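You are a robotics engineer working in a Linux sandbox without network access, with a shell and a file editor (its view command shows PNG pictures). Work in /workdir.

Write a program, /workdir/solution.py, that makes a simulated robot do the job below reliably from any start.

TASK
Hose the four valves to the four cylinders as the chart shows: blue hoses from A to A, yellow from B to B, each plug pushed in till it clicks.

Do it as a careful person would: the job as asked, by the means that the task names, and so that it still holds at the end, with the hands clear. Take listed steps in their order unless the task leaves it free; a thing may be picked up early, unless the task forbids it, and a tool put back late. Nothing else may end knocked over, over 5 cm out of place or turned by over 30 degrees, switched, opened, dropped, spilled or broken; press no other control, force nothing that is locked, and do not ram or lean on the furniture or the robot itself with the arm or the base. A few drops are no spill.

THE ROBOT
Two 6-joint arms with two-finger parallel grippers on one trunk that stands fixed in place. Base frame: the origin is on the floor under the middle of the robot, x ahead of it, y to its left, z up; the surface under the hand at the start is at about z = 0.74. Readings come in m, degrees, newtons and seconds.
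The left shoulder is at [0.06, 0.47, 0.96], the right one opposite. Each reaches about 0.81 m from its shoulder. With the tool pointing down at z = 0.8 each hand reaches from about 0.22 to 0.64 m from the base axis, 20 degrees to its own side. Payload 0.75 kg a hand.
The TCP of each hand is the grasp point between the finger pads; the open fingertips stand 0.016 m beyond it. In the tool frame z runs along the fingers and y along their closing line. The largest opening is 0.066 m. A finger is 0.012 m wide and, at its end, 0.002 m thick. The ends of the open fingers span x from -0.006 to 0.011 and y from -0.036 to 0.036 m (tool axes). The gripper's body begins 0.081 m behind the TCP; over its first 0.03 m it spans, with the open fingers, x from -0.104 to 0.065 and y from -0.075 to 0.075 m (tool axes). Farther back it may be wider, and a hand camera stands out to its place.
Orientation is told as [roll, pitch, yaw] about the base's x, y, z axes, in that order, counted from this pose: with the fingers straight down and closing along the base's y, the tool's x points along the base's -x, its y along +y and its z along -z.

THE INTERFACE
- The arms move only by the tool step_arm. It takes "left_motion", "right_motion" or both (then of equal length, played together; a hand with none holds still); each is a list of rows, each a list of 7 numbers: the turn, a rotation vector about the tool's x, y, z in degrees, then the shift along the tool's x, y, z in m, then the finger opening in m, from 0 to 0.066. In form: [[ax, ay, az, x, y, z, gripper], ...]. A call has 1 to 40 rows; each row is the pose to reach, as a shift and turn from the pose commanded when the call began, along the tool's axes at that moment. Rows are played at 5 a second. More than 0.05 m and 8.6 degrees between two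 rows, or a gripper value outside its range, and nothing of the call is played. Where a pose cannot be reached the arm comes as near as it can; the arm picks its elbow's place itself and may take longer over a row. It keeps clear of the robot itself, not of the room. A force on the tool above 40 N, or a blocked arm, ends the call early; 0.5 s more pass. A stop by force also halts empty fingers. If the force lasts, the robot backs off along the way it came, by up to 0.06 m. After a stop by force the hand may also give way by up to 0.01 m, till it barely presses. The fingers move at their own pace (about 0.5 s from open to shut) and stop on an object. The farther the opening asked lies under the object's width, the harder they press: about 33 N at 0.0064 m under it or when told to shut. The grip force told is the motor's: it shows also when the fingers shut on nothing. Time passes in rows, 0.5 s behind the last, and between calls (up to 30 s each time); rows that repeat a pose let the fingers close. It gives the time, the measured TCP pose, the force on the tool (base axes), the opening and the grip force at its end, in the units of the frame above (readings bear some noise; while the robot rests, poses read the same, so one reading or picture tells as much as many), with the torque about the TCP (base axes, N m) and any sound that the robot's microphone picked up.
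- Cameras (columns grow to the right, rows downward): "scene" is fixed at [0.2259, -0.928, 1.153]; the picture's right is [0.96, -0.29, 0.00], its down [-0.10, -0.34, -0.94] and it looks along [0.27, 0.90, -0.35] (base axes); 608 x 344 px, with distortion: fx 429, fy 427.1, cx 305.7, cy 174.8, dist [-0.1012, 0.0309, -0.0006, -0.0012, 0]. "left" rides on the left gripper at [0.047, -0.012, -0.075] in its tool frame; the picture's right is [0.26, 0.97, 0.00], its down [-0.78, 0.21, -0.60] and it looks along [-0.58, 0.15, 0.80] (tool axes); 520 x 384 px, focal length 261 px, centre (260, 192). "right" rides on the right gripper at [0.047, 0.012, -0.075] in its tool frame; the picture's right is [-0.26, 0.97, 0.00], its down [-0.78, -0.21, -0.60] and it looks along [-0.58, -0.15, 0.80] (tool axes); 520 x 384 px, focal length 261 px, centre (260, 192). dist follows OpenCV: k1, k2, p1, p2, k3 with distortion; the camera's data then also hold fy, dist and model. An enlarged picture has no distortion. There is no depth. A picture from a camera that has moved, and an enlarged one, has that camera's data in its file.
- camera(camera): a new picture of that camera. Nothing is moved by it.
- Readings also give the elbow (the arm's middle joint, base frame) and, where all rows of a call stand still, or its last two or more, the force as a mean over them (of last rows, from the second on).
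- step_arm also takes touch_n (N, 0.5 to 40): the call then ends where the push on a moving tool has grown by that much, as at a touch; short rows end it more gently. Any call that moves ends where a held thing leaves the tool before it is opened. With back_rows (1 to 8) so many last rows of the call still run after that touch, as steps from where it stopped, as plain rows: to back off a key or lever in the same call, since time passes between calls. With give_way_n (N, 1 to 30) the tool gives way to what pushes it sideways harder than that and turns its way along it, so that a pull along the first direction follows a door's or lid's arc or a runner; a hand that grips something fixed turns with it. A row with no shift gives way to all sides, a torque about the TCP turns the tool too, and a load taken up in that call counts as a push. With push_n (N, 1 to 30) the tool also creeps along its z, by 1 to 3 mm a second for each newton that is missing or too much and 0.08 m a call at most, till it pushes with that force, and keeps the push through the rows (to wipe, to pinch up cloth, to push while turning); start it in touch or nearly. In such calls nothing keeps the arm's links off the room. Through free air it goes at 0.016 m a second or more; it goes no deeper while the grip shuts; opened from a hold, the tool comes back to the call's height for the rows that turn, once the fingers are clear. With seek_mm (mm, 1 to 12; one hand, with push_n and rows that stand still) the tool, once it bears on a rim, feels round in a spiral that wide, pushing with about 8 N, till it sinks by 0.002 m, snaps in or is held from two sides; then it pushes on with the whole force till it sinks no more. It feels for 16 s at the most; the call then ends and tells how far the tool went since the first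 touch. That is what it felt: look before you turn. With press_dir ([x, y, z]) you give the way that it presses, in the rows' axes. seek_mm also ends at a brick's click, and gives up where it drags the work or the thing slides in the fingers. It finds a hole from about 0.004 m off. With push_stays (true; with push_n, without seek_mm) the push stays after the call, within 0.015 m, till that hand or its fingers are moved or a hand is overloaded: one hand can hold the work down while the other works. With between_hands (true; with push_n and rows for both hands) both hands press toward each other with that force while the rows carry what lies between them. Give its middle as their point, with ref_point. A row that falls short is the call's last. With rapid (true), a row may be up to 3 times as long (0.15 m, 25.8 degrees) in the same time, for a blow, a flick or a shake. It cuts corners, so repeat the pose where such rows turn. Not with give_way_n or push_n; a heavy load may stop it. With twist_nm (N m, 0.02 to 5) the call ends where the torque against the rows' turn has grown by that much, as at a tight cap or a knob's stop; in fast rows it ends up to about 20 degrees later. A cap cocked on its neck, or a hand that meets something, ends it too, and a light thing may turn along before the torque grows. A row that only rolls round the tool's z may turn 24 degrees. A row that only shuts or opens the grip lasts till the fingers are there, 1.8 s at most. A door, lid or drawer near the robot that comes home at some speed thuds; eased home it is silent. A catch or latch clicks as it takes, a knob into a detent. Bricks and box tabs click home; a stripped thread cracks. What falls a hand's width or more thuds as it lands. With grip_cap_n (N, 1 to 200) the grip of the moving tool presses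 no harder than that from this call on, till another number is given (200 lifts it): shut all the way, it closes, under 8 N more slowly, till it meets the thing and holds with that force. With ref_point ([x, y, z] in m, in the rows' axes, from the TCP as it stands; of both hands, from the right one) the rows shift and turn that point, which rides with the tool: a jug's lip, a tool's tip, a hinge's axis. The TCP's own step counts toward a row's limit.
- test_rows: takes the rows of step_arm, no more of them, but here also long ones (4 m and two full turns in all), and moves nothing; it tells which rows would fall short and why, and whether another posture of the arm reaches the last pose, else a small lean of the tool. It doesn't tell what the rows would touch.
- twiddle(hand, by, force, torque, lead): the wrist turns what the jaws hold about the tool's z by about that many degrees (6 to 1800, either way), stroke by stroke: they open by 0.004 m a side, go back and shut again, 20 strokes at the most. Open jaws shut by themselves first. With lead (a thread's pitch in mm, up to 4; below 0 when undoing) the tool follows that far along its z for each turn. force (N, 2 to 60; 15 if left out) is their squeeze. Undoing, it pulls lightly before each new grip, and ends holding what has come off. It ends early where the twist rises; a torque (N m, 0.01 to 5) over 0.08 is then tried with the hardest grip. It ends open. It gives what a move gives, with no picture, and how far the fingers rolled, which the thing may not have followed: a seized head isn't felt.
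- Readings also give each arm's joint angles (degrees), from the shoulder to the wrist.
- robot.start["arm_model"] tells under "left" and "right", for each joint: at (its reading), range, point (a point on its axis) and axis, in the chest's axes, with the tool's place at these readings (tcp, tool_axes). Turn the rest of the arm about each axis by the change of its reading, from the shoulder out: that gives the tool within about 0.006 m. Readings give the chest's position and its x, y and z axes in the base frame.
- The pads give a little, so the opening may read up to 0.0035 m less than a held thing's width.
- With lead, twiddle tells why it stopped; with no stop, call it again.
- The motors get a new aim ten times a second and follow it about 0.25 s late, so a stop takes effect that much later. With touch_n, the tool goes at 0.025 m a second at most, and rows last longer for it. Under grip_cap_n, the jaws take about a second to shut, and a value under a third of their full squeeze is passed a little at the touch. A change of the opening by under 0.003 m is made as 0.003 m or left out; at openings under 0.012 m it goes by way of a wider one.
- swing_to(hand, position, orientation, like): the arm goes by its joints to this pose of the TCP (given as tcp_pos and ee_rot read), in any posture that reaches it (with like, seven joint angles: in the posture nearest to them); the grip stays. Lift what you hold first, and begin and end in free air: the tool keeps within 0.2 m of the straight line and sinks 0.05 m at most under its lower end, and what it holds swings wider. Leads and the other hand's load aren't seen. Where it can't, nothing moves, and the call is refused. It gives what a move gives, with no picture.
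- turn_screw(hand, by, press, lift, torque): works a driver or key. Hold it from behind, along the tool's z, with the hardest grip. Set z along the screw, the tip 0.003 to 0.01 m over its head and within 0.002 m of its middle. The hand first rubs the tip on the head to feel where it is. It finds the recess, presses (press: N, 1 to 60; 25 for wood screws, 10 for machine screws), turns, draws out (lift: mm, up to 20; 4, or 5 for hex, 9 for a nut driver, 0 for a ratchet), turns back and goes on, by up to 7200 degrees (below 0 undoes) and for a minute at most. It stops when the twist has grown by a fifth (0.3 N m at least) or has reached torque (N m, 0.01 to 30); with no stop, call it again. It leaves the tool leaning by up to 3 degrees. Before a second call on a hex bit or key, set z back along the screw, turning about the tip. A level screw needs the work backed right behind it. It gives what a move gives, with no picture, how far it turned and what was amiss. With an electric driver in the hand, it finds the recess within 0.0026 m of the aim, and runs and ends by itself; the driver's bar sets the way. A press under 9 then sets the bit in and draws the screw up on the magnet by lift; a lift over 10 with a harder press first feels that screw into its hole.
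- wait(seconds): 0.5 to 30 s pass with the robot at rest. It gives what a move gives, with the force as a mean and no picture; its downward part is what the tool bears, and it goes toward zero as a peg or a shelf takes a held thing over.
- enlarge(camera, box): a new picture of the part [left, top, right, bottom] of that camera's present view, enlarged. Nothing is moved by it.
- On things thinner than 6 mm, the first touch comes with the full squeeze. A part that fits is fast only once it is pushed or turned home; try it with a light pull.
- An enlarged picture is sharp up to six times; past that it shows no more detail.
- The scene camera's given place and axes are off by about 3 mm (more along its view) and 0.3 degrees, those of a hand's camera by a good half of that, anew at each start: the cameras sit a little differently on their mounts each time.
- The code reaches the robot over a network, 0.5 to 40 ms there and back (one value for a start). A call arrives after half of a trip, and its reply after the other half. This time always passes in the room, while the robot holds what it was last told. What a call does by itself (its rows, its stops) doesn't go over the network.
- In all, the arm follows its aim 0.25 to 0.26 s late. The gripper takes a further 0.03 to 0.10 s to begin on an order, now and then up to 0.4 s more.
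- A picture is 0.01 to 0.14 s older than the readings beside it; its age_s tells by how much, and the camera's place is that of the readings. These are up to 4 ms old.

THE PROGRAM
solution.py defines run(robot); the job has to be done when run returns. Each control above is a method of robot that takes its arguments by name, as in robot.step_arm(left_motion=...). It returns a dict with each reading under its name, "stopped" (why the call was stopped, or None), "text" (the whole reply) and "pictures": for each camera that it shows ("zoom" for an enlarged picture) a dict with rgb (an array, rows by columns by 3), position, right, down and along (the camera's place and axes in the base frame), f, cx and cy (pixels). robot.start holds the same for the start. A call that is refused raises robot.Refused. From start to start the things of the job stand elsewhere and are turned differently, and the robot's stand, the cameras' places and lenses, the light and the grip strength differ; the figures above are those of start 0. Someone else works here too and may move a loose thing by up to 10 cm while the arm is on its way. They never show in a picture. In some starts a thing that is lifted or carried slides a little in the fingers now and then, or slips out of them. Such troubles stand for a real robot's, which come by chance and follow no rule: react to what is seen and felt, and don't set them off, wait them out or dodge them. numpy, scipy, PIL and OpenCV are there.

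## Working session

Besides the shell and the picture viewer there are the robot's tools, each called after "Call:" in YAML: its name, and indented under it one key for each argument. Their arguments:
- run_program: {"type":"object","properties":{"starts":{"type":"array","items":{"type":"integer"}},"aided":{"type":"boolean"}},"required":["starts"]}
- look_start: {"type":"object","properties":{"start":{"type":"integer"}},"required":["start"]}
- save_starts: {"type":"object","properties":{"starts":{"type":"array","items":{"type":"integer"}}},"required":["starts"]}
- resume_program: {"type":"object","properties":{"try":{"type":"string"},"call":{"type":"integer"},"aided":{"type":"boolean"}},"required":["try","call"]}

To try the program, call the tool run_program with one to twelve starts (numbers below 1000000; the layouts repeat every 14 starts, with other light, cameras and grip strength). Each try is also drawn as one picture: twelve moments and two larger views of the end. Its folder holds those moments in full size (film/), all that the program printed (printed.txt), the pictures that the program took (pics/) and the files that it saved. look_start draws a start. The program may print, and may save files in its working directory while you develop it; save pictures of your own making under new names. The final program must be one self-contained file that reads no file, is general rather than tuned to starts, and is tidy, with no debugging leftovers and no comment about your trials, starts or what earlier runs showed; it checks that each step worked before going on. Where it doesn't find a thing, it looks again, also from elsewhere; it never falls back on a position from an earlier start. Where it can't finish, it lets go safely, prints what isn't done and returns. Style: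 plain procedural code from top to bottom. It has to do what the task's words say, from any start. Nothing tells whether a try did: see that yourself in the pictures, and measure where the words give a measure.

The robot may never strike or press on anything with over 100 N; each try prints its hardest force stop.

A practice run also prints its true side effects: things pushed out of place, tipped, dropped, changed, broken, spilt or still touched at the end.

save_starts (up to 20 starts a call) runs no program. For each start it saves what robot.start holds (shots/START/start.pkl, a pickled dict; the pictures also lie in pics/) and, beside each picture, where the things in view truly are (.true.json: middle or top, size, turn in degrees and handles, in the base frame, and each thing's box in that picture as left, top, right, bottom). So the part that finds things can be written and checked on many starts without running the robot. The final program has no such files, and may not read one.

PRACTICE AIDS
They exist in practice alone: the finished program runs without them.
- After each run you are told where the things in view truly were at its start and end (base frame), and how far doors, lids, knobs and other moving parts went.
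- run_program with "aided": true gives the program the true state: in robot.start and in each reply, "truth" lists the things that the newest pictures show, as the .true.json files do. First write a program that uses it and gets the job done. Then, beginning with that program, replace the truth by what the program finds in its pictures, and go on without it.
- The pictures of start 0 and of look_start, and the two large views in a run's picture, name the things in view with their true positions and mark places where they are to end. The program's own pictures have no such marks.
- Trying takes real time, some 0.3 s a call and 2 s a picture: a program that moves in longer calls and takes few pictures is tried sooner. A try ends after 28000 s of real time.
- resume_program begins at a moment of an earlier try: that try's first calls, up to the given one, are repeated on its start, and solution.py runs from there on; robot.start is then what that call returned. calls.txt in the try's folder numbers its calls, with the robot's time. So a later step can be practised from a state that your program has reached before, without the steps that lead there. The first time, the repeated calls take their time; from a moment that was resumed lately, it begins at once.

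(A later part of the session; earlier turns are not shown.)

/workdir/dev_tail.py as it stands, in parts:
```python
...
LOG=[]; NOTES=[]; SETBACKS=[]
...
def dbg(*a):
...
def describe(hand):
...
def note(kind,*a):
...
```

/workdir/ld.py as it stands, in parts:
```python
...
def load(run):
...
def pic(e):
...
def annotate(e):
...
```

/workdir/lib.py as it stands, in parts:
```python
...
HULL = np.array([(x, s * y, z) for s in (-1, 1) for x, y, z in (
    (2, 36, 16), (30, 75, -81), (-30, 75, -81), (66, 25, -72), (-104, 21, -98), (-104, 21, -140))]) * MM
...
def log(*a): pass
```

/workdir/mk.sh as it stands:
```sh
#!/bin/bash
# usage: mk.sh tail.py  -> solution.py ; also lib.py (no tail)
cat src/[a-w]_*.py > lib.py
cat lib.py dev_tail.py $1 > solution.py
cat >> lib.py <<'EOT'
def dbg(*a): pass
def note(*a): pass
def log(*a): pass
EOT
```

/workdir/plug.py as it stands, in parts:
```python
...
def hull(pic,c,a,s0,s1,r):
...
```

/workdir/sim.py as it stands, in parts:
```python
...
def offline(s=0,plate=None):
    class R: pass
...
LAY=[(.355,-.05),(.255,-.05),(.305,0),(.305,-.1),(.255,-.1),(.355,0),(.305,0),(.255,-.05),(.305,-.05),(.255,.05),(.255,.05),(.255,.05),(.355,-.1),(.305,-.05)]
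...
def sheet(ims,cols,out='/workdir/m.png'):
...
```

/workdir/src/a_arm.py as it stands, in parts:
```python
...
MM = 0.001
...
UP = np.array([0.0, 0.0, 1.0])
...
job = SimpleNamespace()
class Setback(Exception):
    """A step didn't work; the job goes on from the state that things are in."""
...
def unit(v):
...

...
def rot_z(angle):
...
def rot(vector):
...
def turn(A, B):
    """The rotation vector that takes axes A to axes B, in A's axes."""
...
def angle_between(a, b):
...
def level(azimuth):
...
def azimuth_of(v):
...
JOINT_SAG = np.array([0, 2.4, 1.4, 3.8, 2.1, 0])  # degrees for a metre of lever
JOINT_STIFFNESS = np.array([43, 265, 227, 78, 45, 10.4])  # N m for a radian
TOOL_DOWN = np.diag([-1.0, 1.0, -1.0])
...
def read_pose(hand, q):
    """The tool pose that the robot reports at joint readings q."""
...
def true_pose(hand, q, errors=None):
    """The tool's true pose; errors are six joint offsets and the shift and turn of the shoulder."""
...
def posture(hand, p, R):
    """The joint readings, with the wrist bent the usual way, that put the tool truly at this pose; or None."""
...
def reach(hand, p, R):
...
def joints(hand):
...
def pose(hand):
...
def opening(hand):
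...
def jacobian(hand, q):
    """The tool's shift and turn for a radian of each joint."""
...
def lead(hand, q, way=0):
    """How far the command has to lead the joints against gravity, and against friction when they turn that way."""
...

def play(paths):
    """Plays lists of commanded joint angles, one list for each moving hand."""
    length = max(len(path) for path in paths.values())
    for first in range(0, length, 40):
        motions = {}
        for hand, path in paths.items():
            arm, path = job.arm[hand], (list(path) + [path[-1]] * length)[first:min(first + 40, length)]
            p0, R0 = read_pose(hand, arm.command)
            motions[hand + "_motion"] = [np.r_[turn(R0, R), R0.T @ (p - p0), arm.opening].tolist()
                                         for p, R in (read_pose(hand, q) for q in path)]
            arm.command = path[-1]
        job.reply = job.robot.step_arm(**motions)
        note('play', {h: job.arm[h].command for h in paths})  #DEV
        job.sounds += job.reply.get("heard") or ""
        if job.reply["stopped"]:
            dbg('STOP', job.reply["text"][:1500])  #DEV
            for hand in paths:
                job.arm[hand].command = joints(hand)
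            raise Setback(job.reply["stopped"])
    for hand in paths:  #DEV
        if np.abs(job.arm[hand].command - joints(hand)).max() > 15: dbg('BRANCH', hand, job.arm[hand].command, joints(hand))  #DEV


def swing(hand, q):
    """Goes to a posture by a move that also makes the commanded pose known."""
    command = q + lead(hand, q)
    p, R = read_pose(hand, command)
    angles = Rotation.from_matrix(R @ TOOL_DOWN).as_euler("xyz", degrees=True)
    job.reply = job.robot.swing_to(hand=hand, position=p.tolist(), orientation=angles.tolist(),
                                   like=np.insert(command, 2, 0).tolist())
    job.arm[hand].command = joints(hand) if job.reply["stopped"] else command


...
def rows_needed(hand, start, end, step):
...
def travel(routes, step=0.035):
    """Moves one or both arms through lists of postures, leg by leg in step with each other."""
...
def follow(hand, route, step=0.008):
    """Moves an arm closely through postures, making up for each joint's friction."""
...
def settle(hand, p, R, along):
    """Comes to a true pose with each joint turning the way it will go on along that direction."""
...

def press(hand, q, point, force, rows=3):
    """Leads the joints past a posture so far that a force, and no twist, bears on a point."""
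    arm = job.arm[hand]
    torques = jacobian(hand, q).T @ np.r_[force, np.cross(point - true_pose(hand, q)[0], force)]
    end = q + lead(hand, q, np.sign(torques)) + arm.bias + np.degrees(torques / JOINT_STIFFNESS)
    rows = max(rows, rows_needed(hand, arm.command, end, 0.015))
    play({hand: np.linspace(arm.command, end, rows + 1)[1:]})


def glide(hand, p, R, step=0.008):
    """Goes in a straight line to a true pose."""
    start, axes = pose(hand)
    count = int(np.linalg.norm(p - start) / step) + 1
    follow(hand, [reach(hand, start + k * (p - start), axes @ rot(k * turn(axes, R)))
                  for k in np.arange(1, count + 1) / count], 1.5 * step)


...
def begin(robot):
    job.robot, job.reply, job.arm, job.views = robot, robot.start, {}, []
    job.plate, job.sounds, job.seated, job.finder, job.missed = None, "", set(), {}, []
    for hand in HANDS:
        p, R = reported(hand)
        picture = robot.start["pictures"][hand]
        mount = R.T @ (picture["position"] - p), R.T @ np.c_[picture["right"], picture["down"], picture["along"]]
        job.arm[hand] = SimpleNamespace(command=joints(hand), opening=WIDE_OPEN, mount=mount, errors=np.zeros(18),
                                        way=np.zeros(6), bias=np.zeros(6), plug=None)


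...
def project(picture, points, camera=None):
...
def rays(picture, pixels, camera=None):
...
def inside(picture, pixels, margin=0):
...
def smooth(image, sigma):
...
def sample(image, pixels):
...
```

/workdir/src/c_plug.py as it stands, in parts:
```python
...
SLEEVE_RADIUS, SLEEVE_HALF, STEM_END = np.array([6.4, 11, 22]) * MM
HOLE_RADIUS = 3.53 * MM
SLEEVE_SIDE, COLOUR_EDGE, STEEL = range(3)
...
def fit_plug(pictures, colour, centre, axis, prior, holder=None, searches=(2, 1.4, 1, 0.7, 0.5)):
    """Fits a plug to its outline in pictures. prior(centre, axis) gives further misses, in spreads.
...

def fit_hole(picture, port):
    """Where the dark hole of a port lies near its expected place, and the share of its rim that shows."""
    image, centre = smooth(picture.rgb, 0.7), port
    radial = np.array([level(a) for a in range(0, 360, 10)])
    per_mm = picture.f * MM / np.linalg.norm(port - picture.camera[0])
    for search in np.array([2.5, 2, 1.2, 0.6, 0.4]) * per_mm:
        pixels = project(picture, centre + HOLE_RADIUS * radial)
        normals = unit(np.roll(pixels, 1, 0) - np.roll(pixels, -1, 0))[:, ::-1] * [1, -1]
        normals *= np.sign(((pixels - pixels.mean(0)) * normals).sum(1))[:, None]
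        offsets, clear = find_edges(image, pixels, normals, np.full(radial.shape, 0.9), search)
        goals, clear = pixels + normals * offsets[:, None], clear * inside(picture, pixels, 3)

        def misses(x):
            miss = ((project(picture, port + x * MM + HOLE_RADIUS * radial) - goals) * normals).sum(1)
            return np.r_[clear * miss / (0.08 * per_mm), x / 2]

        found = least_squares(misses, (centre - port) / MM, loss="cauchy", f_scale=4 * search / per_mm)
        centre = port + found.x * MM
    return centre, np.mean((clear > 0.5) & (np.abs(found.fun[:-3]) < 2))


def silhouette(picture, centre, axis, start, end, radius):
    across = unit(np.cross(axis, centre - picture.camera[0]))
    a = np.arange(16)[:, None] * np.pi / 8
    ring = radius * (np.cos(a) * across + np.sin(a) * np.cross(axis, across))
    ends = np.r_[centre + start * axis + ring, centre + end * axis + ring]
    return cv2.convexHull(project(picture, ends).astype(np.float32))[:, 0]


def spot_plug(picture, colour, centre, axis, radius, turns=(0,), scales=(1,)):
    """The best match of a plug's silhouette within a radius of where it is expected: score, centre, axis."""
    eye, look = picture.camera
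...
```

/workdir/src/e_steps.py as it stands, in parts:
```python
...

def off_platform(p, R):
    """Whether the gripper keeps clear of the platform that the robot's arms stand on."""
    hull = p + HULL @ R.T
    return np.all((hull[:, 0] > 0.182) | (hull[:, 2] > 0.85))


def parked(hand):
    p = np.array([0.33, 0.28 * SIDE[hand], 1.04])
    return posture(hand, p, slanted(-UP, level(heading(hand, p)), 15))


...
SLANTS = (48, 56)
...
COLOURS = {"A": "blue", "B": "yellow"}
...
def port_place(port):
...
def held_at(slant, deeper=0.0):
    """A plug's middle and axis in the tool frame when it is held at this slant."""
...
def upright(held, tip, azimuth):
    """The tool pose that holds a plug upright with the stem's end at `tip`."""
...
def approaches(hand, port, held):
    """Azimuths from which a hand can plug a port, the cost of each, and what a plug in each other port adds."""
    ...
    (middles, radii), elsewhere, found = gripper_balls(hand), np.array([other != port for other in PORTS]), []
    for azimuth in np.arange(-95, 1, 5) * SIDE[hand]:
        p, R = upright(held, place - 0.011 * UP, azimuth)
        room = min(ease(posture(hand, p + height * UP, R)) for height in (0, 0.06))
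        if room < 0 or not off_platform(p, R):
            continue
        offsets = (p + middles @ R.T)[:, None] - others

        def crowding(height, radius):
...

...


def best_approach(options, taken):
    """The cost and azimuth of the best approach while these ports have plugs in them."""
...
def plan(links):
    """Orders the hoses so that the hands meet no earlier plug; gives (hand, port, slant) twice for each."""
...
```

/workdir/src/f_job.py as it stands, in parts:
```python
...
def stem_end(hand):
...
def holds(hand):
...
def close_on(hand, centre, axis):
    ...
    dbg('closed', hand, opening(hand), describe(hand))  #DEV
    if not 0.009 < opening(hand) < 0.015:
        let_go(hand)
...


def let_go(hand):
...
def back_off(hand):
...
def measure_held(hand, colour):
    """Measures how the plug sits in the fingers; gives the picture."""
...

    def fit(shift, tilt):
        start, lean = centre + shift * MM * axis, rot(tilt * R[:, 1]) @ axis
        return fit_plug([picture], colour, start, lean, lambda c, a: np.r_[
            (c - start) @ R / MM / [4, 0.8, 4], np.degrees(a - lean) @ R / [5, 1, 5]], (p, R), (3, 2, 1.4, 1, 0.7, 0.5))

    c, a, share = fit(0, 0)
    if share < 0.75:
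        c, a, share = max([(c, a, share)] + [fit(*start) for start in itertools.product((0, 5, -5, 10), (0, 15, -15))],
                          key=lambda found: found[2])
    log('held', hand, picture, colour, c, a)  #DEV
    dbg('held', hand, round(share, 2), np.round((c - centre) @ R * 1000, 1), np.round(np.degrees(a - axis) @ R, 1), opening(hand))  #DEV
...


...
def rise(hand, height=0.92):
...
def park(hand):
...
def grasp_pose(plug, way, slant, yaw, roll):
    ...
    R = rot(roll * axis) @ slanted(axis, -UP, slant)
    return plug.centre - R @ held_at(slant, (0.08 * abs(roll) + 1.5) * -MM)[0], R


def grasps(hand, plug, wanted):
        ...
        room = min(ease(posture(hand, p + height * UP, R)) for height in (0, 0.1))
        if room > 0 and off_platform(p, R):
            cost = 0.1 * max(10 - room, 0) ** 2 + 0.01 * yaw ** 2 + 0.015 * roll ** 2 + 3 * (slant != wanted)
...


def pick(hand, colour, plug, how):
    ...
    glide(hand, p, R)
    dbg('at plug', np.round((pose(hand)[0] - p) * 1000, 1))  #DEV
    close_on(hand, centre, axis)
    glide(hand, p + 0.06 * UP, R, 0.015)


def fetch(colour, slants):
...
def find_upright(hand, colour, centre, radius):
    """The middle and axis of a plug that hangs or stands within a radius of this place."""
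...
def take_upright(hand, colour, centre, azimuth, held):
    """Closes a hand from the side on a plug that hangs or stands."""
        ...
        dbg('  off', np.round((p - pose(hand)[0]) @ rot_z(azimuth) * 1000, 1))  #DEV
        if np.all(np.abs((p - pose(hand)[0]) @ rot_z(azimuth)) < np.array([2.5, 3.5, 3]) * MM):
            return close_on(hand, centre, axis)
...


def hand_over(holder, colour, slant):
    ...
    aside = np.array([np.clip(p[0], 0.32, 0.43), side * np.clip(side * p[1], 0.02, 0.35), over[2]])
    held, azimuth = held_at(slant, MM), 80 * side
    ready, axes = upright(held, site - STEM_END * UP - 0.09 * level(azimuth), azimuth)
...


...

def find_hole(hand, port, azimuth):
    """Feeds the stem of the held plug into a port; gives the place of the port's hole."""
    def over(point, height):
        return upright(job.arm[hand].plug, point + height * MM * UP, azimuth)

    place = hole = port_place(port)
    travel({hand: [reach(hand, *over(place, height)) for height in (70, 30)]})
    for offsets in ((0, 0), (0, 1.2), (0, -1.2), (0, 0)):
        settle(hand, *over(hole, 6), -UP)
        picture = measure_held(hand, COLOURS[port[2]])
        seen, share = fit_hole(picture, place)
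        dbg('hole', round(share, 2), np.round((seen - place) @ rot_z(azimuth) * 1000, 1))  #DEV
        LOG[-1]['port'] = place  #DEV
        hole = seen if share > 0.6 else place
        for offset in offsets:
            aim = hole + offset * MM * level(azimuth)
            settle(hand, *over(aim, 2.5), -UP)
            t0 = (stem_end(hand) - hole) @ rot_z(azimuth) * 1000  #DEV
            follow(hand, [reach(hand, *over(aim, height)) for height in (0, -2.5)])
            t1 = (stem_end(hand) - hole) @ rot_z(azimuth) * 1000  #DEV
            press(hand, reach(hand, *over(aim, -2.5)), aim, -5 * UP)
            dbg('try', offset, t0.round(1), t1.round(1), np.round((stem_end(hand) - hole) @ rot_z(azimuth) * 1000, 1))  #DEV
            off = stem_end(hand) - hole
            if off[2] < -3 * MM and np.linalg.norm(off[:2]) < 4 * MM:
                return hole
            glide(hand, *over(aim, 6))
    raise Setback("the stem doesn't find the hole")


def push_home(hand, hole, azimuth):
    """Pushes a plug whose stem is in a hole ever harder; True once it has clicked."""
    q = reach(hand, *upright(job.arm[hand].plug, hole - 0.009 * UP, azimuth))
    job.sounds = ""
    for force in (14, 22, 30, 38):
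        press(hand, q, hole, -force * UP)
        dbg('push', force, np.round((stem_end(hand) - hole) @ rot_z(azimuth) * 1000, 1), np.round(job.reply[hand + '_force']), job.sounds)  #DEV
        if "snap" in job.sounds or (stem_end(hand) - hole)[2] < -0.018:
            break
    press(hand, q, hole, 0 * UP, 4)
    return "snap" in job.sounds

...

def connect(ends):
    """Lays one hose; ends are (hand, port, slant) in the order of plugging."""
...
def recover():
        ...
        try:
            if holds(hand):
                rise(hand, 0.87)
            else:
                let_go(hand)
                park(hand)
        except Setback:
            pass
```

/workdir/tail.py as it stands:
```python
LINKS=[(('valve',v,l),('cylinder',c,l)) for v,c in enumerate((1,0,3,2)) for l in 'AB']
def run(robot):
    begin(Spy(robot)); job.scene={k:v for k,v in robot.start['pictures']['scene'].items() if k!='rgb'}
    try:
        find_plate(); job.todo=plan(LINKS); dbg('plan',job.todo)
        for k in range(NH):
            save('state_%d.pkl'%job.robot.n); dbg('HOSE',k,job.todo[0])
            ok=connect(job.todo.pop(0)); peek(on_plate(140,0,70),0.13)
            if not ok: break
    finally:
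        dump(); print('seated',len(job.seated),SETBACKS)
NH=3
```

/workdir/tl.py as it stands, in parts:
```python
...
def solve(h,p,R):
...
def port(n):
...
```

View /workdir/m.png

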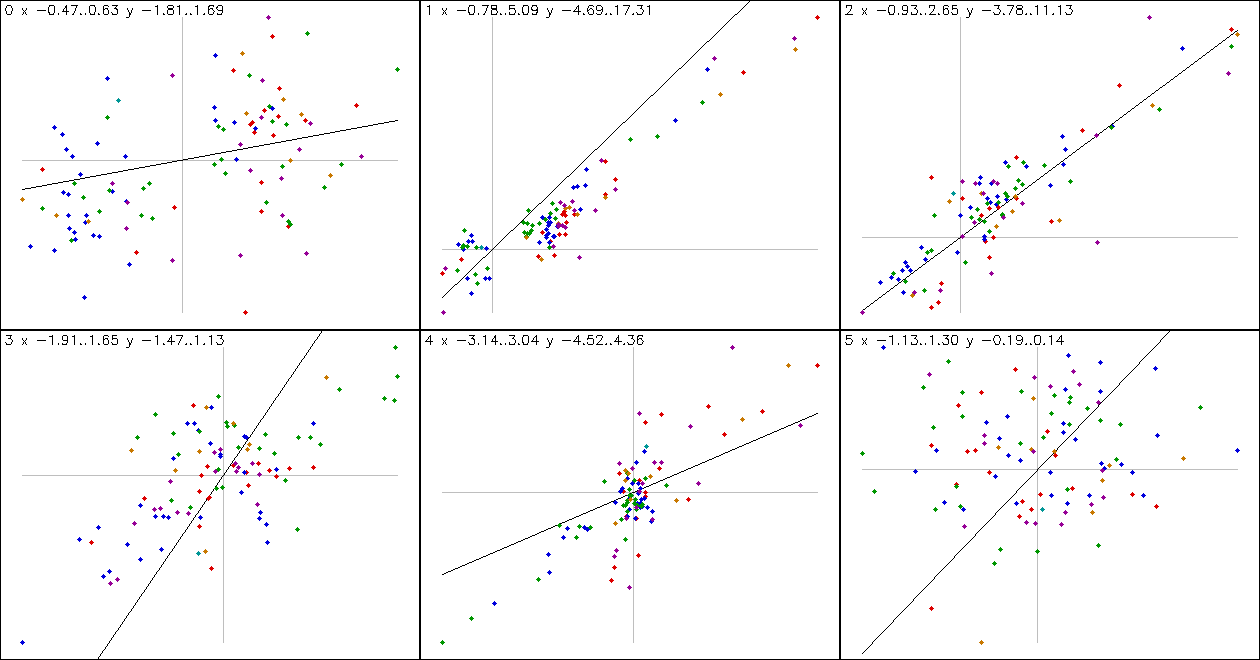

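```bash
cd /workdir && cat > t.py <<'EOF'
from ld import *
np.set_printoptions(precision=3)
run='018_start15'; L=load(run); h='right'
print([ (n,e['c']) for n,e in L.items() if e['kind']=='pick'][:6])
for n in pickle.load(open(f'runs/{run}/notes.pkl','rb')):
    if n[0]=='play' and 36<=n[5]<=56 and h in n[2][0]:
        q=n[3][h][0]; c=n[2][0][h]; p,R=read_pose(h,q); pc,Rc=read_pose(h,c-lead(h,c)); hull=p+HULL@R.T; hc=pc+HULL@Rc.T; t=true_pose(h,q); ht=t[0]+HULL@t[1].T
        print(n[5],p,(p-pc)*1000,turn(Rc,R).round(1),'hull read',hull[hull[:,0].argmin()],'true',ht[ht[:,0].argmin()],'cmd',hc[hc[:,0].argmin()])
EOF
python3 t.py; grep -rhi "short\|would meet" runs/0*/printed.txt | cut -c1-250 | sort | uniq -c | sort -rn | head -8
```

```text
[(39, array([ 0.259, -0.268,  0.746])), (53, array([ 0.302, -0.274,  0.746])), (67, array([ 0.337, -0.29 ,  0.746])), (81, array([ 0.381, -0.296,  0.746])), (95, array([ 0.429, -0.255,  0.746])), (109, array([ 0.473, -0.262,  0.746]))]
36 [ 0.408 -0.428  0.924] [-1.457  1.322  2.147] [-0.1 -0.1 -0.6] hull read [ 0.335 -0.459  1.006] true [ 0.335 -0.46   1.007] cmd [ 0.336 -0.505  0.966]
38 [ 0.255 -0.282  0.796] [ 2.325 -0.611  1.137] [-0.1  0.3  0. ] hull read [ 0.181 -0.352  0.847] true [ 0.185 -0.351  0.847] cmd [ 0.179 -0.351  0.847]
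40 [ 0.251 -0.284  0.777] [-2.724 -5.744  5.86 ] [-0.  -0.2  0.7] hull read [ 0.176 -0.352  0.83 ] true [ 0.18  -0.351  0.829] cmd [ 0.179 -0.347  0.823]
41 [ 0.251 -0.284  0.777] [-2.264 -7.341 25.075] [-0.2 -0.3  0.9] hull read [ 0.176 -0.352  0.83 ] true [ 0.18  -0.351  0.829] cmd [ 0.179 -0.346  0.804]
42 [ 0.25  -0.284  0.777] [-3.464 -7.641 24.875] [ 0.1 -0.5  0.8] hull read [ 0.175 -0.352  0.83 ] true [ 0.179 -0.351  0.829] cmd [ 0.179 -0.346  0.804]
43 [ 0.25  -0.283  0.776] [-3.864 -7.041 23.975] [ 0.  -0.8  0.9] hull read [ 0.175 -0.351  0.829] true [ 0.179 -0.35   0.829] cmd [ 0.179 -0.346  0.804]
47 [ 0.249 -0.283  0.776] [-4.064 -7.041 23.975] [ 0.  -0.8  0.9] hull read [ 0.175 -0.351  0.829] true [ 0.178 -0.35   0.829] cmd [ 0.179 -0.346  0.804]
48 [ 0.247 -0.291  0.937] [-6.179 -5.854 20.529] [ 0.4 -0.9  1.6] hull read [ 0.171 -0.355  0.994] true [ 0.172 -0.354  0.995] cmd [ 0.177 -0.351  0.97 ]
49 [ 0.33  -0.286  1.064] [-2.642 -5.757 22.601] [0.5 1.  1. ] hull read [ 0.246 -0.249  1.132] true [ 0.245 -0.251  1.134] cmd [ 0.247 -0.246  1.109]
50 [ 0.407 -0.433  0.949] [-3.157 -3.078 27.247] [ 0.1 -0.9  0.1] hull read [ 0.333 -0.508  0.994] true [ 0.334 -0.463  1.034] cmd [ 0.336 -0.505  0.966]
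52 [ 0.291 -0.295  0.821] [-3.989 -9.107 26.83 ] [-0.  -0.8  0.8] hull read [ 0.209 -0.361  0.865] true [ 0.212 -0.36   0.865] cmd [ 0.213 -0.354  0.836]
54 [ 0.289 -0.29   0.794] [-6.817 -7.5   23.63 ] [ 0.1 -0.9  1.4] hull read [ 0.207 -0.356  0.838] true [ 0.211 -0.356  0.838] cmd [ 0.214 -0.351  0.812]
55 [ 0.29  -0.289  0.776] [-7.439 -8.96  24.484] [ 0.2 -0.9  1. ] hull read [ 0.208 -0.356  0.82 ] true [ 0.212 -0.356  0.819] cmd [ 0.216 -0.349  0.793]
56 [ 0.29  -0.289  0.776] [-6.939 -8.56  24.284] [-0.  -0.8  1.3] hull read [ 0.208 -0.356  0.82 ] true [ 0.212 -0.355  0.819] cmd [ 0.216 -0.349  0.793]
      1 vertical, bar along x [(0.755, 0.246), (0.765, 0.231), (0.78, 0.231), (0.8, 0.229), (0.82, 0.22)] left hand would fall short: row 2 (row 2: the arm would meet the robot's body; short by 0.005 m and 0.0 degrees; no clear posture reaches the last pos
      1 pick -90 [(0.745, 0.246), (0.76, 0.246), (0.78, 0.246), (0.8, 0.233), (0.82, 0.229), (0.84, 0.211)] left hand would fall short: row 2 (row 2: the arm would meet the robot's body; short by 0.004 m and 0.0 degrees; no clear posture reaches the last pos
```

```bash
cd /workdir && python3 - <<'EOF'
s=open('src/c_plug.py').read()
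a=s.index('def fit_hole'); b=s.index('def silhouette')
s=s[:a]+'''def fit_hole(picture, port):
    """Where the hole of a port lies near its expected place, and the share of its rim that shows.

    The hole's floor is shiny, so it may look darker or brighter than the collar."""
    image = np.log(smooth(picture.rgb, 1).mean(2) + 15)
    radial = np.array([level(a) for a in range(0, 360, 10)])
    per_mm = picture.f * MM / np.linalg.norm(port - picture.camera[0])
    rim, collar = (project(picture, port + radius * radial) for radius in (HOLE_RADIUS, 1.5 * HOLE_RADIUS))
    normals = unit(np.roll(rim, 1, 0) - np.roll(rim, -1, 0))[:, ::-1] * [1, -1]

    def contrast(pixels):
        return np.abs(sample(image, pixels + 0.2 * per_mm * normals) - sample(image, pixels - 0.2 * per_mm * normals))

    shifts = np.array(list(itertools.product(np.arange(-2.4, 2.5, 0.15), repeat=2)))[:, None] * per_mm
    on_rim, on_collar = (np.tanh(contrast(ring + shifts) / 0.06).mean(1) for ring in (rim, collar))
    rim = rim + shifts[(on_rim - 0.5 * on_collar).argmax()]
    steps = np.linspace(-0.4, 0.4, 33)[:, None, None] * per_mm
    strength = contrast(rim + steps * normals)
    weights = np.maximum(strength - 0.7 * strength.max(0), 1e-9)
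    goals = rim + (weights[..., None] * steps).sum(0) / weights.sum(0)[:, None] * normals
    clear = np.clip(strength.max(0) / 0.03 - 0.7, 0, 1) * inside(picture, rim, 3)

    def misses(x):
        miss = ((project(picture, port + x * MM + HOLE_RADIUS * radial) - goals) * normals).sum(1)
        return np.r_[clear * miss / (0.08 * per_mm), x / 1.2]

    found = least_squares(misses, least_squares(misses, np.zeros(3)).x, loss="cauchy", f_scale=1.5)
    return port + found.x * MM, np.mean((clear > 0.5) & (np.abs(found.fun[:-3]) < 2))


'''+s[b:]
open('src/c_plug.py','w').write(s)
EOF
./mk.sh tail.py; cat > t.py <<'EOF'
from ld import *
np.set_printoptions(precision=2)
ims=[]
for run in ('018_start17','018_start23','018_start14'):
    L=load(run)
    for n,e in L.items():
        if e['kind']=='held' and 'port' in e:
            P=pic(e); c,s=fit_hole(P,e['port']); p,R=e['pose']; F=rot_z(azimuth_of(R[:,2]))
            out=[]
            c0,a0=p+R@e['plug'][0],R@e['plug'][1]
            for S,lean in (((3,2,1.4,1,.7,.5),5),((1,.7,.5),5),((3,2,1.4,1,.7,.5),2),((2,1.4,1,.7,.5,.5),3)):
                cc,aa,sh=fit_plug([P],e['colour'],c0,a0,lambda c,a: np.r_[(c-c0)@R/MM/[4,.8,4],np.degrees(a-a0)@R/[lean,1,lean]],(p,R),S)
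                out.append(f"{sh:.2f} {((cc+STEM_END*aa-c0-STEM_END*a0)@F*1000).round(1)} {np.degrees(aa-a0)@F[:,0]:.1f}")
            print(run[-2:],n,round(s,2),((c-e['port'])@F*1000),' | '.join(out))
            e['port']=c; im=annotate(e); u=project(P,c).astype(int); ims.append(im[max(0,u[1]-60):u[1]+120,max(0,u[0]-100):u[0]+100])
sheet(ims,5)
EOF
python3 t.py
```

```text
17 60 1.0 [ 1.78 -0.5  -0.5 ] 0.93 [-0.5 -0.  -0.3] -0.4 | 0.86 [-0.2 -0.1 -0.2] 0.6 | 0.91 [-0.5 -0.  -0.3] -0.3 | 0.86 [-0.2 -0.1 -0.2] 0.5
17 70 1.0 [ 1.89 -0.46 -0.17] 0.79 [-2.7  0.5  0.3] -6.3 | 0.96 [-0.8  0.3  0.4] -1.6 | 0.96 [-0.8  0.3  0.4] -1.5 | 0.96 [-0.8  0.3  0.4] -1.6
17 80 1.0 [ 1.64 -0.68 -0.13] 0.96 [ 1.5 -0.1  0.5] 4.2 | 0.91 [ 1.5 -0.1  0.5] 4.1 | 0.96 [ 1.5 -0.1  0.5] 3.8 | 0.96 [ 1.5 -0.1  0.5] 4.0
17 94 0.58 [-3.09  0.29  2.43] 0.87 [0.2 0.4 0.7] 2.1 | 0.83 [0.1 0.4 0.7] 2.1 | 0.85 [0.2 0.4 0.6] 1.8 | 0.89 [0.2 0.4 0.7] 2.0
17 104 0.78 [-0.37  0.15  0.72] 0.91 [ 1.5  0.5 -0.3] 0.3 | 0.91 [ 1.5  0.5 -0.3] 0.4 | 0.91 [ 1.5  0.5 -0.3] 0.3 | 0.91 [ 1.5  0.5 -0.3] 0.3
23 62 1.0 [ 0.64 -0.01  0.39] 0.96 [0.1 1.  0.3] 1.7 | 0.95 [0.1 1.  0.3] 1.7 | 0.96 [0.1 1.  0.3] 1.6 | 0.95 [0.1 1.  0.3] 1.7
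23 72 1.0 [ 0.73 -0.18  0.26] 0.95 [ 1.2 -0.3 -0.1] 0.9 | 0.95 [ 1.2 -0.3 -0.1] 0.9 | 0.95 [ 1.2 -0.3 -0.1] 0.8 | 0.95 [ 1.2 -0.3 -0.1] 0.9
23 91 1.0 [ 2.51 -0.02 -1.3 ] 0.79 [0.1 0.4 0.2] -1.0 | 0.79 [0.1 0.4 0.2] -0.9 | 0.79 [0.2 0.4 0.2] -0.7 | 0.79 [0.2 0.4 0.2] -0.8
14 59 0.89 [-9.48 -1.68  6.05] 0.98 [ 0.2 -1.7 -0.3] 1.6 | 0.88 [ 0.2 -1.7 -0.3] 1.3 | 0.98 [ 0.2 -1.7 -0.3] 1.5 | 0.98 [ 0.2 -1.7 -0.3] 1.6
14 69 0.81 [ 0.27 -0.4   0.1 ] 0.92 [1.8 0.2 0. ] 2.4 | 0.90 [1.8 0.2 0. ] 2.4 | 0.92 [ 1.8  0.2 -0. ] 2.3 | 0.90 [ 1.8  0.2 -0. ] 2.4
```

View /workdir/m.png

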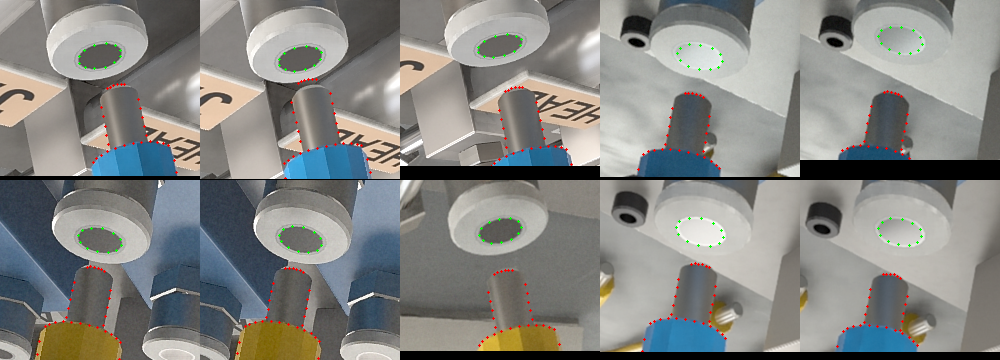

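```bash
cd /workdir && python3 - <<'EOF'
s=open('src/c_plug.py').read()
a=s.index('    rim = rim + shifts[(on_rim'); b=s.index('def silhouette')
s=s[:a]+'''    shift = shifts[(on_rim - 0.5 * on_collar).argmax(), 0]
    steps = np.linspace(-0.5, 0.5, 41) * per_mm
    strength = contrast(rim + shift + steps[:, None, None] * normals)
    peaks = np.maximum(strength - 0.7 * strength.max(0), 1e-9)
    offsets, A = steps @ peaks / peaks.sum(0), np.c_[normals, np.ones(len(rim))]
    clear = np.clip(strength.max(0) / 0.03 - 0.7, 0, 1) * inside(picture, rim + shift, 3)
    found = least_squares(lambda x: np.r_[clear * (A @ x - offsets), 0.1 * x], np.zeros(3), loss="cauchy",
                          f_scale=0.1 * per_mm)
    sight = unit(rays(picture, (project(picture, port) + shift + found.x[:2])[None])[0])
    share = np.mean((clear > 0.5) & (np.abs(found.fun[:-3]) < 0.16 * per_mm))
    return picture.camera[0] + sight * ((port - picture.camera[0]) @ sight), share


'''+s[b:]
s=s.replace("    normals = unit(np.roll(rim, 1, 0) - np.roll(rim, -1, 0))[:, ::-1] * [1, -1]\n\n    def contrast","    normals = unit(np.roll(rim, 1, 0) - np.roll(rim, -1, 0))[:, ::-1] * [1, -1]\n\n    def contrast")
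s=s.replace("HOLE_RADIUS = 3.53 * MM","HOLE_RADIUS = 3.5 * MM")
open('src/c_plug.py','w').write(s)

s=open('src/a_arm.py').read()
s=s.replace("JOINT_STIFFNESS = np.array([43, 265, 227, 78, 45, 10.4])","JOINT_STIFFNESS = np.array([43, 220, 227, 62, 56, 10.4])")
a=s.index('def play(paths)'); b=s.index('def swing')
s=s[:a]+'''def play(paths):
    """Plays lists of commanded joint angles, one list for each moving hand."""
    length = max(len(path) for path in paths.values())
    for first in range(0, length, 40):
        motions = {}
        for hand, path in paths.items():
            arm, path = job.arm[hand], (list(path) + [path[-1]] * length)[first:min(first + 40, length)]
            p0, R0 = read_pose(hand, arm.command)
            motions[hand + "_motion"] = [np.r_[turn(R0, R), R0.T @ (p - p0), arm.opening].tolist()
                                         for p, R in (read_pose(hand, q) for q in path)]
            arm.command = path[-1]
        job.reply = job.robot.step_arm(**motions)
        note('play', {h: job.arm[h].command for h in paths})  #DEV
        extra()  #DEV
        job.sounds += job.reply.get("heard") or ""
        if job.reply["stopped"] or "commanded pose" in job.reply["text"] or "short" in job.reply["text"]:
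            for hand in paths:
                job.arm[hand].command, job.arm[hand].in_step = joints(hand) + lead(hand, joints(hand)), False
            raise Setback(job.reply["stopped"] or "the arm fell short")
    for hand in paths:  #DEV
        if np.abs(job.arm[hand].command - joints(hand)).max() > 15: dbg('BRANCH', hand, job.arm[hand].command, joints(hand))  #DEV


'''+s[b:]
s=s.replace('''    job.arm[hand].command = joints(hand) if job.reply["stopped"] else command
''','''    extra()  #DEV
    job.arm[hand].in_step = not job.reply["stopped"]
    job.arm[hand].command = command if job.arm[hand].in_step else joints(hand)


def get_in_step(hand):
    """After a stop the commanded pose is known only roughly; in free air this makes it known again."""
    if not job.arm[hand].in_step:
        swing(hand, joints(hand))
''')
a=s.index('def press('); b=s.index('def glide')
s=s[:a]+'''def pressing(hand, q, point, force):
    """The command that leads the joints past a posture so far that an upward force, and no twist, bears on a point."""
    J = jacobian(hand, q)
    torques = J.T @ np.r_[force * UP, np.cross(point - true_pose(hand, q)[0], force * UP)]
    way = np.linalg.solve(J.T @ J + 1e-4 * np.eye(6), J[2]) * np.sign(force)
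    return q + lead(hand, q, np.clip(way / 0.7, -1, 1)) + np.degrees(torques / JOINT_STIFFNESS)


def press(hand, q, point, force, rows=3):
    arm = job.arm[hand]
    end = pressing(hand, q, point, force) + arm.bias
    rows = max(rows, rows_needed(hand, arm.command, end, 0.015))
    play({hand: np.linspace(arm.command, end, rows + 1)[1:]})


'''+s[b:]
s=s.replace("way=np.zeros(6), bias=np.zeros(6), plug=None)","way=np.zeros(6), bias=np.zeros(6), in_step=False, plug=None)")
open('src/a_arm.py','w').write(s)

s=open('src/e_steps.py').read()
s=s.replace("(hull[:, 0] > 0.182) | (hull[:, 2] > 0.85)","(hull[:, 0] > 0.193) | (hull[:, 2] > 0.86)")
s=s.replace('''        if room < 0 or not off_platform(p, R):
            continue
        offsets''','''        if room < 0 or not off_platform(*true_pose(hand, pressing(hand, posture(hand, p, R), place, -30))):
            continue
        offsets''')
open('src/e_steps.py','w').write(s)

s=open('src/f_job.py').read()
s=s.replace("held_at(slant, (0.08 * abs(roll) + 1.5) * -MM)[0], R","held_at(slant, (1.5 - 0.1 * abs(roll)) * MM)[0], R")
s=s.replace('''    dbg('at plug', np.round((pose(hand)[0] - p) * 1000, 1))  #DEV
''','''    dbg('at plug', np.round((pose(hand)[0] - p) * 1000, 1))  #DEV
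    if np.linalg.norm(pose(hand)[0] - p) > 0.006:
        job.arm[hand].in_step = False
        raise Setback("the fingers don't get down to the plug")
''')
a=s.index('    def fit(shift, tilt)'); b=s.index("    log('held'")
s=s[:a]+'''    def fit(shift, tilt):
        start, lean = centre + shift * MM * axis, rot(tilt * R[:, 1]) @ axis
        return fit_plug([picture], colour, start, lean, lambda c, a: np.r_[
            (c - start) @ R / MM / [4, 0.8, 4], np.degrees(a - lean) @ R / [2.5, 1, 2.5]], (p, R))

    c, a, share = fit(0, 0)
    if share < 0.8:
        c, a, share = max((fit(*start) for start in itertools.product((0, 4, -4, 9), (0, 7, -7, 18, -18))),
                          key=lambda found: found[2] - 0.002 * angle_between(found[1], axis))
'''+s[b:]
s=s.replace("held, azimuth = held_at(slant, MM), 80 * side","held, azimuth = held_at(slant, 2 * MM), 80 * side")
s=s.replace("< np.array([2.5, 3.5, 3]) * MM","< np.array([2, 3.5, 2.5]) * MM")
a=s.index('def find_hole'); b=s.index('def connect')
s=s[:a]+'''def find_hole(hand, port, azimuth):
    """Feeds the stem of the held plug into a port; gives the place of the port's hole."""
    def over(point, height):
        return upright(job.arm[hand].plug, point + height * MM * UP, azimuth)

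    place = hole = port_place(port)
    travel({hand: [reach(hand, *over(place, height)) for height in (70, 30)]})
    for offsets in ((0, 0), (0, 1.3), (0, -1.3), (0, 0), (0.7, -0.7)):
        settle(hand, *over(hole, 7), -UP)
        picture = measure_held(hand, COLOURS[port[2]])
        seen, share = fit_hole(picture, place)
        dbg('hole', round(share, 2), np.round((seen - place) @ rot_z(azimuth) * 1000, 1))  #DEV
        LOG[-1]['port'] = seen  #DEV
        hole = seen if share > 0.55 else place
        for offset in offsets:
            aim = hole + offset * MM * level(azimuth)
            settle(hand, *over(aim, 2.5), -UP)
            t0 = (stem_end(hand) - hole) @ rot_z(azimuth) * 1000  #DEV
            follow(hand, [reach(hand, *over(aim, height)) for height in (0, -2)])
            t1 = (stem_end(hand) - hole) @ rot_z(azimuth) * 1000  #DEV
            press(hand, reach(hand, *over(aim, -3)), aim, -9)
            dbg('try', offset, t0.round(1), t1.round(1), np.round((stem_end(hand) - hole) @ rot_z(azimuth) * 1000, 1), np.round(job.reply[hand + '_force'] @ rot_z(azimuth)))  #DEV
            off = stem_end(hand) - hole
            if off[2] < -3.8 * MM and np.linalg.norm(off[:2]) < 4 * MM:
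                return hole
            glide(hand, *over(aim, 6))
    raise Setback("the stem doesn't find the hole")


def push_home(hand, hole, azimuth):
    """Pushes a plug whose stem is in a hole ever harder, till it clicks or slides in the fingers."""
    q = reach(hand, *upright(job.arm[hand].plug, hole - 0.009 * UP, azimuth))
    start = stem_end(hand)
    for force in (14, 20, 25, 30, 34):
        press(hand, q, hole, -force)
        dbg('push', force, np.round((stem_end(hand) - hole) @ rot_z(azimuth) * 1000, 1), np.round(job.reply[hand + '_force'] @ rot_z(azimuth)), np.round(joints(hand) - q, 1), job.sounds)  #DEV
        off = stem_end(hand) - start
        if "snap" in job.sounds or off[2] < -0.011 or np.linalg.norm(off[:2]) > 0.0025:
            break
    press(hand, q, hole, 0, 4)


def plug_in(hand, port):
    colour = COLOURS[port[2]]
    cost, azimuth = best_approach(approaches(hand, port, job.arm[hand].plug), job.seated)
    dbg('plug_in', hand, port, round(cost), azimuth, describe(hand))  #DEV
    if azimuth is None:
        raise Setback("the port is out of reach as the plug is held")
    hole = find_hole(hand, port, azimuth)
    slant = np.clip(angle_between(job.arm[hand].plug[1], UP), *SLANTS)
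    job.sounds = ""
    for higher in (0, 0, 15 * MM, 15 * MM, None):
        try:
            push_home(hand, hole, azimuth)
        except Setback as setback:
            dbg('PUSH STOPPED', setback)  #DEV
            SETBACKS.append((job.reply['time_s'], 'push ' + str(setback)[30:50]))  #DEV
        let_go(hand)
        back_off(hand)
        get_in_step(hand)
        centre, axis = find_upright(hand, colour, hole + 0.012 * UP, 0.008)
        dbg('SEAT', port, job.sounds, np.round((centre - hole) * 1000, 1), np.round((centre - port_place(port)) * 1000, 1))  #DEV
        if "snap" in job.sounds:
            job.seated.add(port)
            return
        if higher is not None:
            SETBACKS.append((job.reply['time_s'], 'regrip'))  #DEV
            middle, axis = held_at(slant, 3 * MM)
            take_upright(hand, colour, centre, azimuth, (middle + higher * axis, axis))
    raise Setback("the plug doesn't click")


'''+s[b:]
s=s.replace('''            if holds(hand):
                rise(hand, 0.87)
            else:
                let_go(hand)
                park(hand)
''','''            if holds(hand):
                rise(hand, 0.87)
                get_in_step(hand)
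            else:
                let_go(hand)
                rise(hand)
                get_in_step(hand)
                park(hand)
''')
s=s.replace("if not 0.009 < opening(hand) < 0.015:","if not 0.005 < opening(hand) < 0.015:")
open('src/f_job.py','w').write(s)
EOF
cat >> dev_tail.py <<'EOF'
def extra():
    x=[l for l in job.reply['text'].split('\n') if not l.startswith(('time_s','left_','right_','chest','left joints allow','right joints allow','stops so far','heard: snap'))]
    if x: dbg('TEXT',x)
EOF
sed -i 's/^def log(\*a): pass/def log(*a): pass\ndef extra(): pass/' mk.sh
./mk.sh tail.py; cat > t.py <<'EOF'
from ld import *
np.set_printoptions(precision=2)
for run in ('018_start17','018_start23','018_start14'):
    L=load(run)
    for n,e in L.items():
        if e['kind']=='held' and 'port' in e:
            P=pic(e); c,s=fit_hole(P,e['port']); p,R=e['pose']; F=rot_z(azimuth_of(R[:,2]))
            print(run[-2:],n,round(s,2),((c-e['port'])@F*1000))
import time
LINKS=[(('valve',v,l),('cylinder',c,l)) for v,c in enumerate((1,0,3,2)) for l in 'AB']
for s in (1,4,9,12):
    offline(s,LAY[s]); t=time.time(); P=plan(LINKS); print(s,round(time.time()-t,1))
    out=[]
    for e in P:
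        for h,p,sl in e:
            c,az=best_approach(approaches(h,p,held_at(sl)),job.seated); job.seated.add(p)
            out.append(f'{h[0]} {p[0][0]}{p[1]}{p[2]} {sl} az{az} c{c:.0f}')
    print('   ',out)
q=posture('left',*upright(held_at(48),np.array([.4,0,.79]),-60)); print(pressing('left',q,np.array([.4,0,.79]),-1e-6)-q-lead('left',q))
EOF
python3 t.py
```

```text
17 60 1.0 [ 0.19 -0.28  0.4 ]
17 70 1.0 [ 0.36 -0.26  0.7 ]
17 80 1.0 [ 0.17 -0.5   0.53]
17 94 0.72 [0.21 0.59 0.49]
17 104 0.86 [0.21 0.34 0.41]
23 62 1.0 [ 0.32 -0.05  0.56]
23 72 1.0 [ 0.34 -0.22  0.51]
23 91 1.0 [0.11 0.25 0.14]
14 59 0.86 [0.16 0.04 0.29]
14 69 0.75 [ 0.2  -0.3   0.24]
1 0.9
    ['l v3B 48 az-90 c1', 'r c2B 48 az65 c1', 'l v2B 48 az-90 c1', 'r c3B 48 az10 c1', 'l v2A 48 az-90 c1', 'r c3A 48 az15 c1', 'r c0A 48 az80 c1', 'l v1A 48 az-35 c1', 'l v1B 48 az-90 c1', 'r c0B 48 az70 c0', 'l v0A 48 az-80 c1', 'r c1A 48 az85 c1', 'l v0B 48 az-85 c1', 'r c1B 48 az70 c1', 'l c2A 48 az-30 c1', 'r v3A 48 az75 c1']
4 0.9
    ['l v3A 48 az-50 c0', 'r c2A 48 az65 c1', 'l v3B 48 az-90 c0', 'r c2B 48 az60 c1', 'l v2A 48 az-40 c1', 'r c3A 48 az10 c1', 'l v2B 48 az-90 c1', 'r c3B 48 az55 c1', 'l v1A 48 az-35 c1', 'r c0A 48 az30 c1', 'l v1B 48 az-90 c1', 'r c0B 48 az70 c0', 'l v0B 48 az-90 c1', 'r c1B 48 az5 c2', 'l v0A 48 az-85 c1', 'r c1A 48 az75 c3']
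9 1.0
    ['l c1B 48 az-65 c1', 'r v0B 48 az90 c1', 'l c0B 48 az-10 c1', 'r v1B 48 az90 c1', 'l c0A 48 az-15 c1', 'r v1A 48 az90 c1', 'l c3A 48 az-80 c1', 'r v2A 48 az35 c1', 'l c3B 48 az-70 c0', 'r v2B 48 az90 c1', 'l c2A 48 az-85 c1', 'r v3A 48 az80 c1', 'l c2B 48 az-70 c1', 'r v3B 48 az85 c1', 'l v0A 48 az-75 c1', 'r c1A 48 az30 c1']
12 0.8
    ['r c2A 48 az60 c1', 'l v3A 56 az-65 c25', 'l v3B 48 az-60 c7', 'r c2B 48 az55 c1', 'l v2A 48 az-70 c1', 'r c3A 48 az55 c1', 'l v0B 48 az-80 c1', 'r c1B 48 az5 c1', 'l c1A 48 az-65 c0', 'r v0A 48 az75 c1', 'l c0A 48 az-20 c1', 'r v1A 48 az20 c1', 'l v2B 48 az-40 c0', 'r c3B 48 az50 c1', 'l c0B 48 az-55 c0', 'r v1B 48 az20 c1']
[-0.02  0.77 -0.17  0.17  0.17 -0.23]
```

```bash
cd /workdir && python3 - <<'EOF'
s=open('src/e_steps.py').read()
a=s.index('def off_platform'); b=s.index('def parked')
s=s[:a]+'''def off_platform(hand, command):
    """Whether a command keeps the gripper clear of the platform that the robot's arms stand on."""
    p, R = read_pose(hand, command)
    hull = p + HULL @ R.T
    return np.all((hull[:, 0] > 0.184) | (hull[:, 2] > 0.855))


'''+s[b:]
s=s.replace("off_platform(*true_pose(hand, pressing(hand, posture(hand, p, R), place, -30)))","off_platform(hand, pressing(hand, posture(hand, p, R), place, -30))")
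s=s.replace("np.arange(-95, 1, 5)","np.arange(-100, 1, 5)")
open('src/e_steps.py','w').write(s)
s=open('src/f_job.py').read()
s=s.replace("if room > 0 and off_platform(p, R):","if room > 0 and off_platform(hand, pressing(hand, posture(hand, p, R), p, -3)):")
open('src/f_job.py','w').write(s)
EOF
./mk.sh tail.py; python3 t.py | tail -9 | cut -c1-400
```

```text
1 1.1
    ['l v3B 48 az-90 c1', 'r c2B 48 az65 c1', 'l v2B 48 az-90 c1', 'r c3B 48 az10 c1', 'l v2A 48 az-90 c1', 'r c3A 48 az15 c1', 'r c0A 48 az80 c1', 'l v1A 48 az-35 c1', 'l v1B 48 az-90 c1', 'r c0B 48 az70 c0', 'l v0A 48 az-80 c1', 'r c1A 48 az85 c1', 'l v0B 48 az-85 c1', 'r c1B 48 az70 c1', 'l c2A 48 az-30 c1', 'r v3A 48 az75 c1']
4 1.0
    ['l v3A 48 az-50 c0', 'r c2A 48 az65 c1', 'l v3B 48 az-90 c0', 'r c2B 48 az60 c1', 'l v2A 48 az-40 c1', 'r c3A 48 az10 c1', 'l v2B 48 az-90 c1', 'r c3B 48 az55 c1', 'l v1A 48 az-35 c1', 'r c0A 48 az30 c1', 'l v1B 48 az-90 c1', 'r c0B 48 az70 c0', 'l v0B 48 az-90 c1', 'r c1B 48 az5 c2', 'l v0A 48 az-85 c1', 'r c1A 48 az75 c3']
9 1.1
    ['l c1B 48 az-65 c1', 'r v0B 48 az90 c1', 'l c0B 48 az-10 c1', 'r v1B 48 az90 c1', 'l c0A 48 az-15 c1', 'r v1A 48 az90 c1', 'l c3A 48 az-80 c1', 'r v2A 48 az35 c1', 'l c3B 48 az-70 c0', 'r v2B 48 az90 c1', 'l c2A 48 az-85 c1', 'r v3A 48 az80 c1', 'l c2B 48 az-70 c1', 'r v3B 48 az85 c1', 'l v0A 48 az-75 c1', 'r c1A 48 az30 c1']
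12 0.9
    ['r c2A 48 az60 c1', 'l v3A 56 az-65 c25', 'l v3B 48 az-60 c7', 'r c2B 48 az55 c1', 'l v2A 48 az-70 c1', 'r c3A 48 az55 c1', 'l v0B 48 az-80 c1', 'r c1B 48 az5 c1', 'l c1A 48 az-65 c0', 'r v0A 48 az75 c1', 'l c0A 48 az-20 c1', 'r v1A 48 az20 c1', 'l v2B 48 az-40 c0', 'r c3B 48 az50 c1', 'l c0B 48 az-55 c0', 'r v1B 48 az20 c1']
[-0.02  0.77 -0.17  0.17  0.17 -0.23]
```

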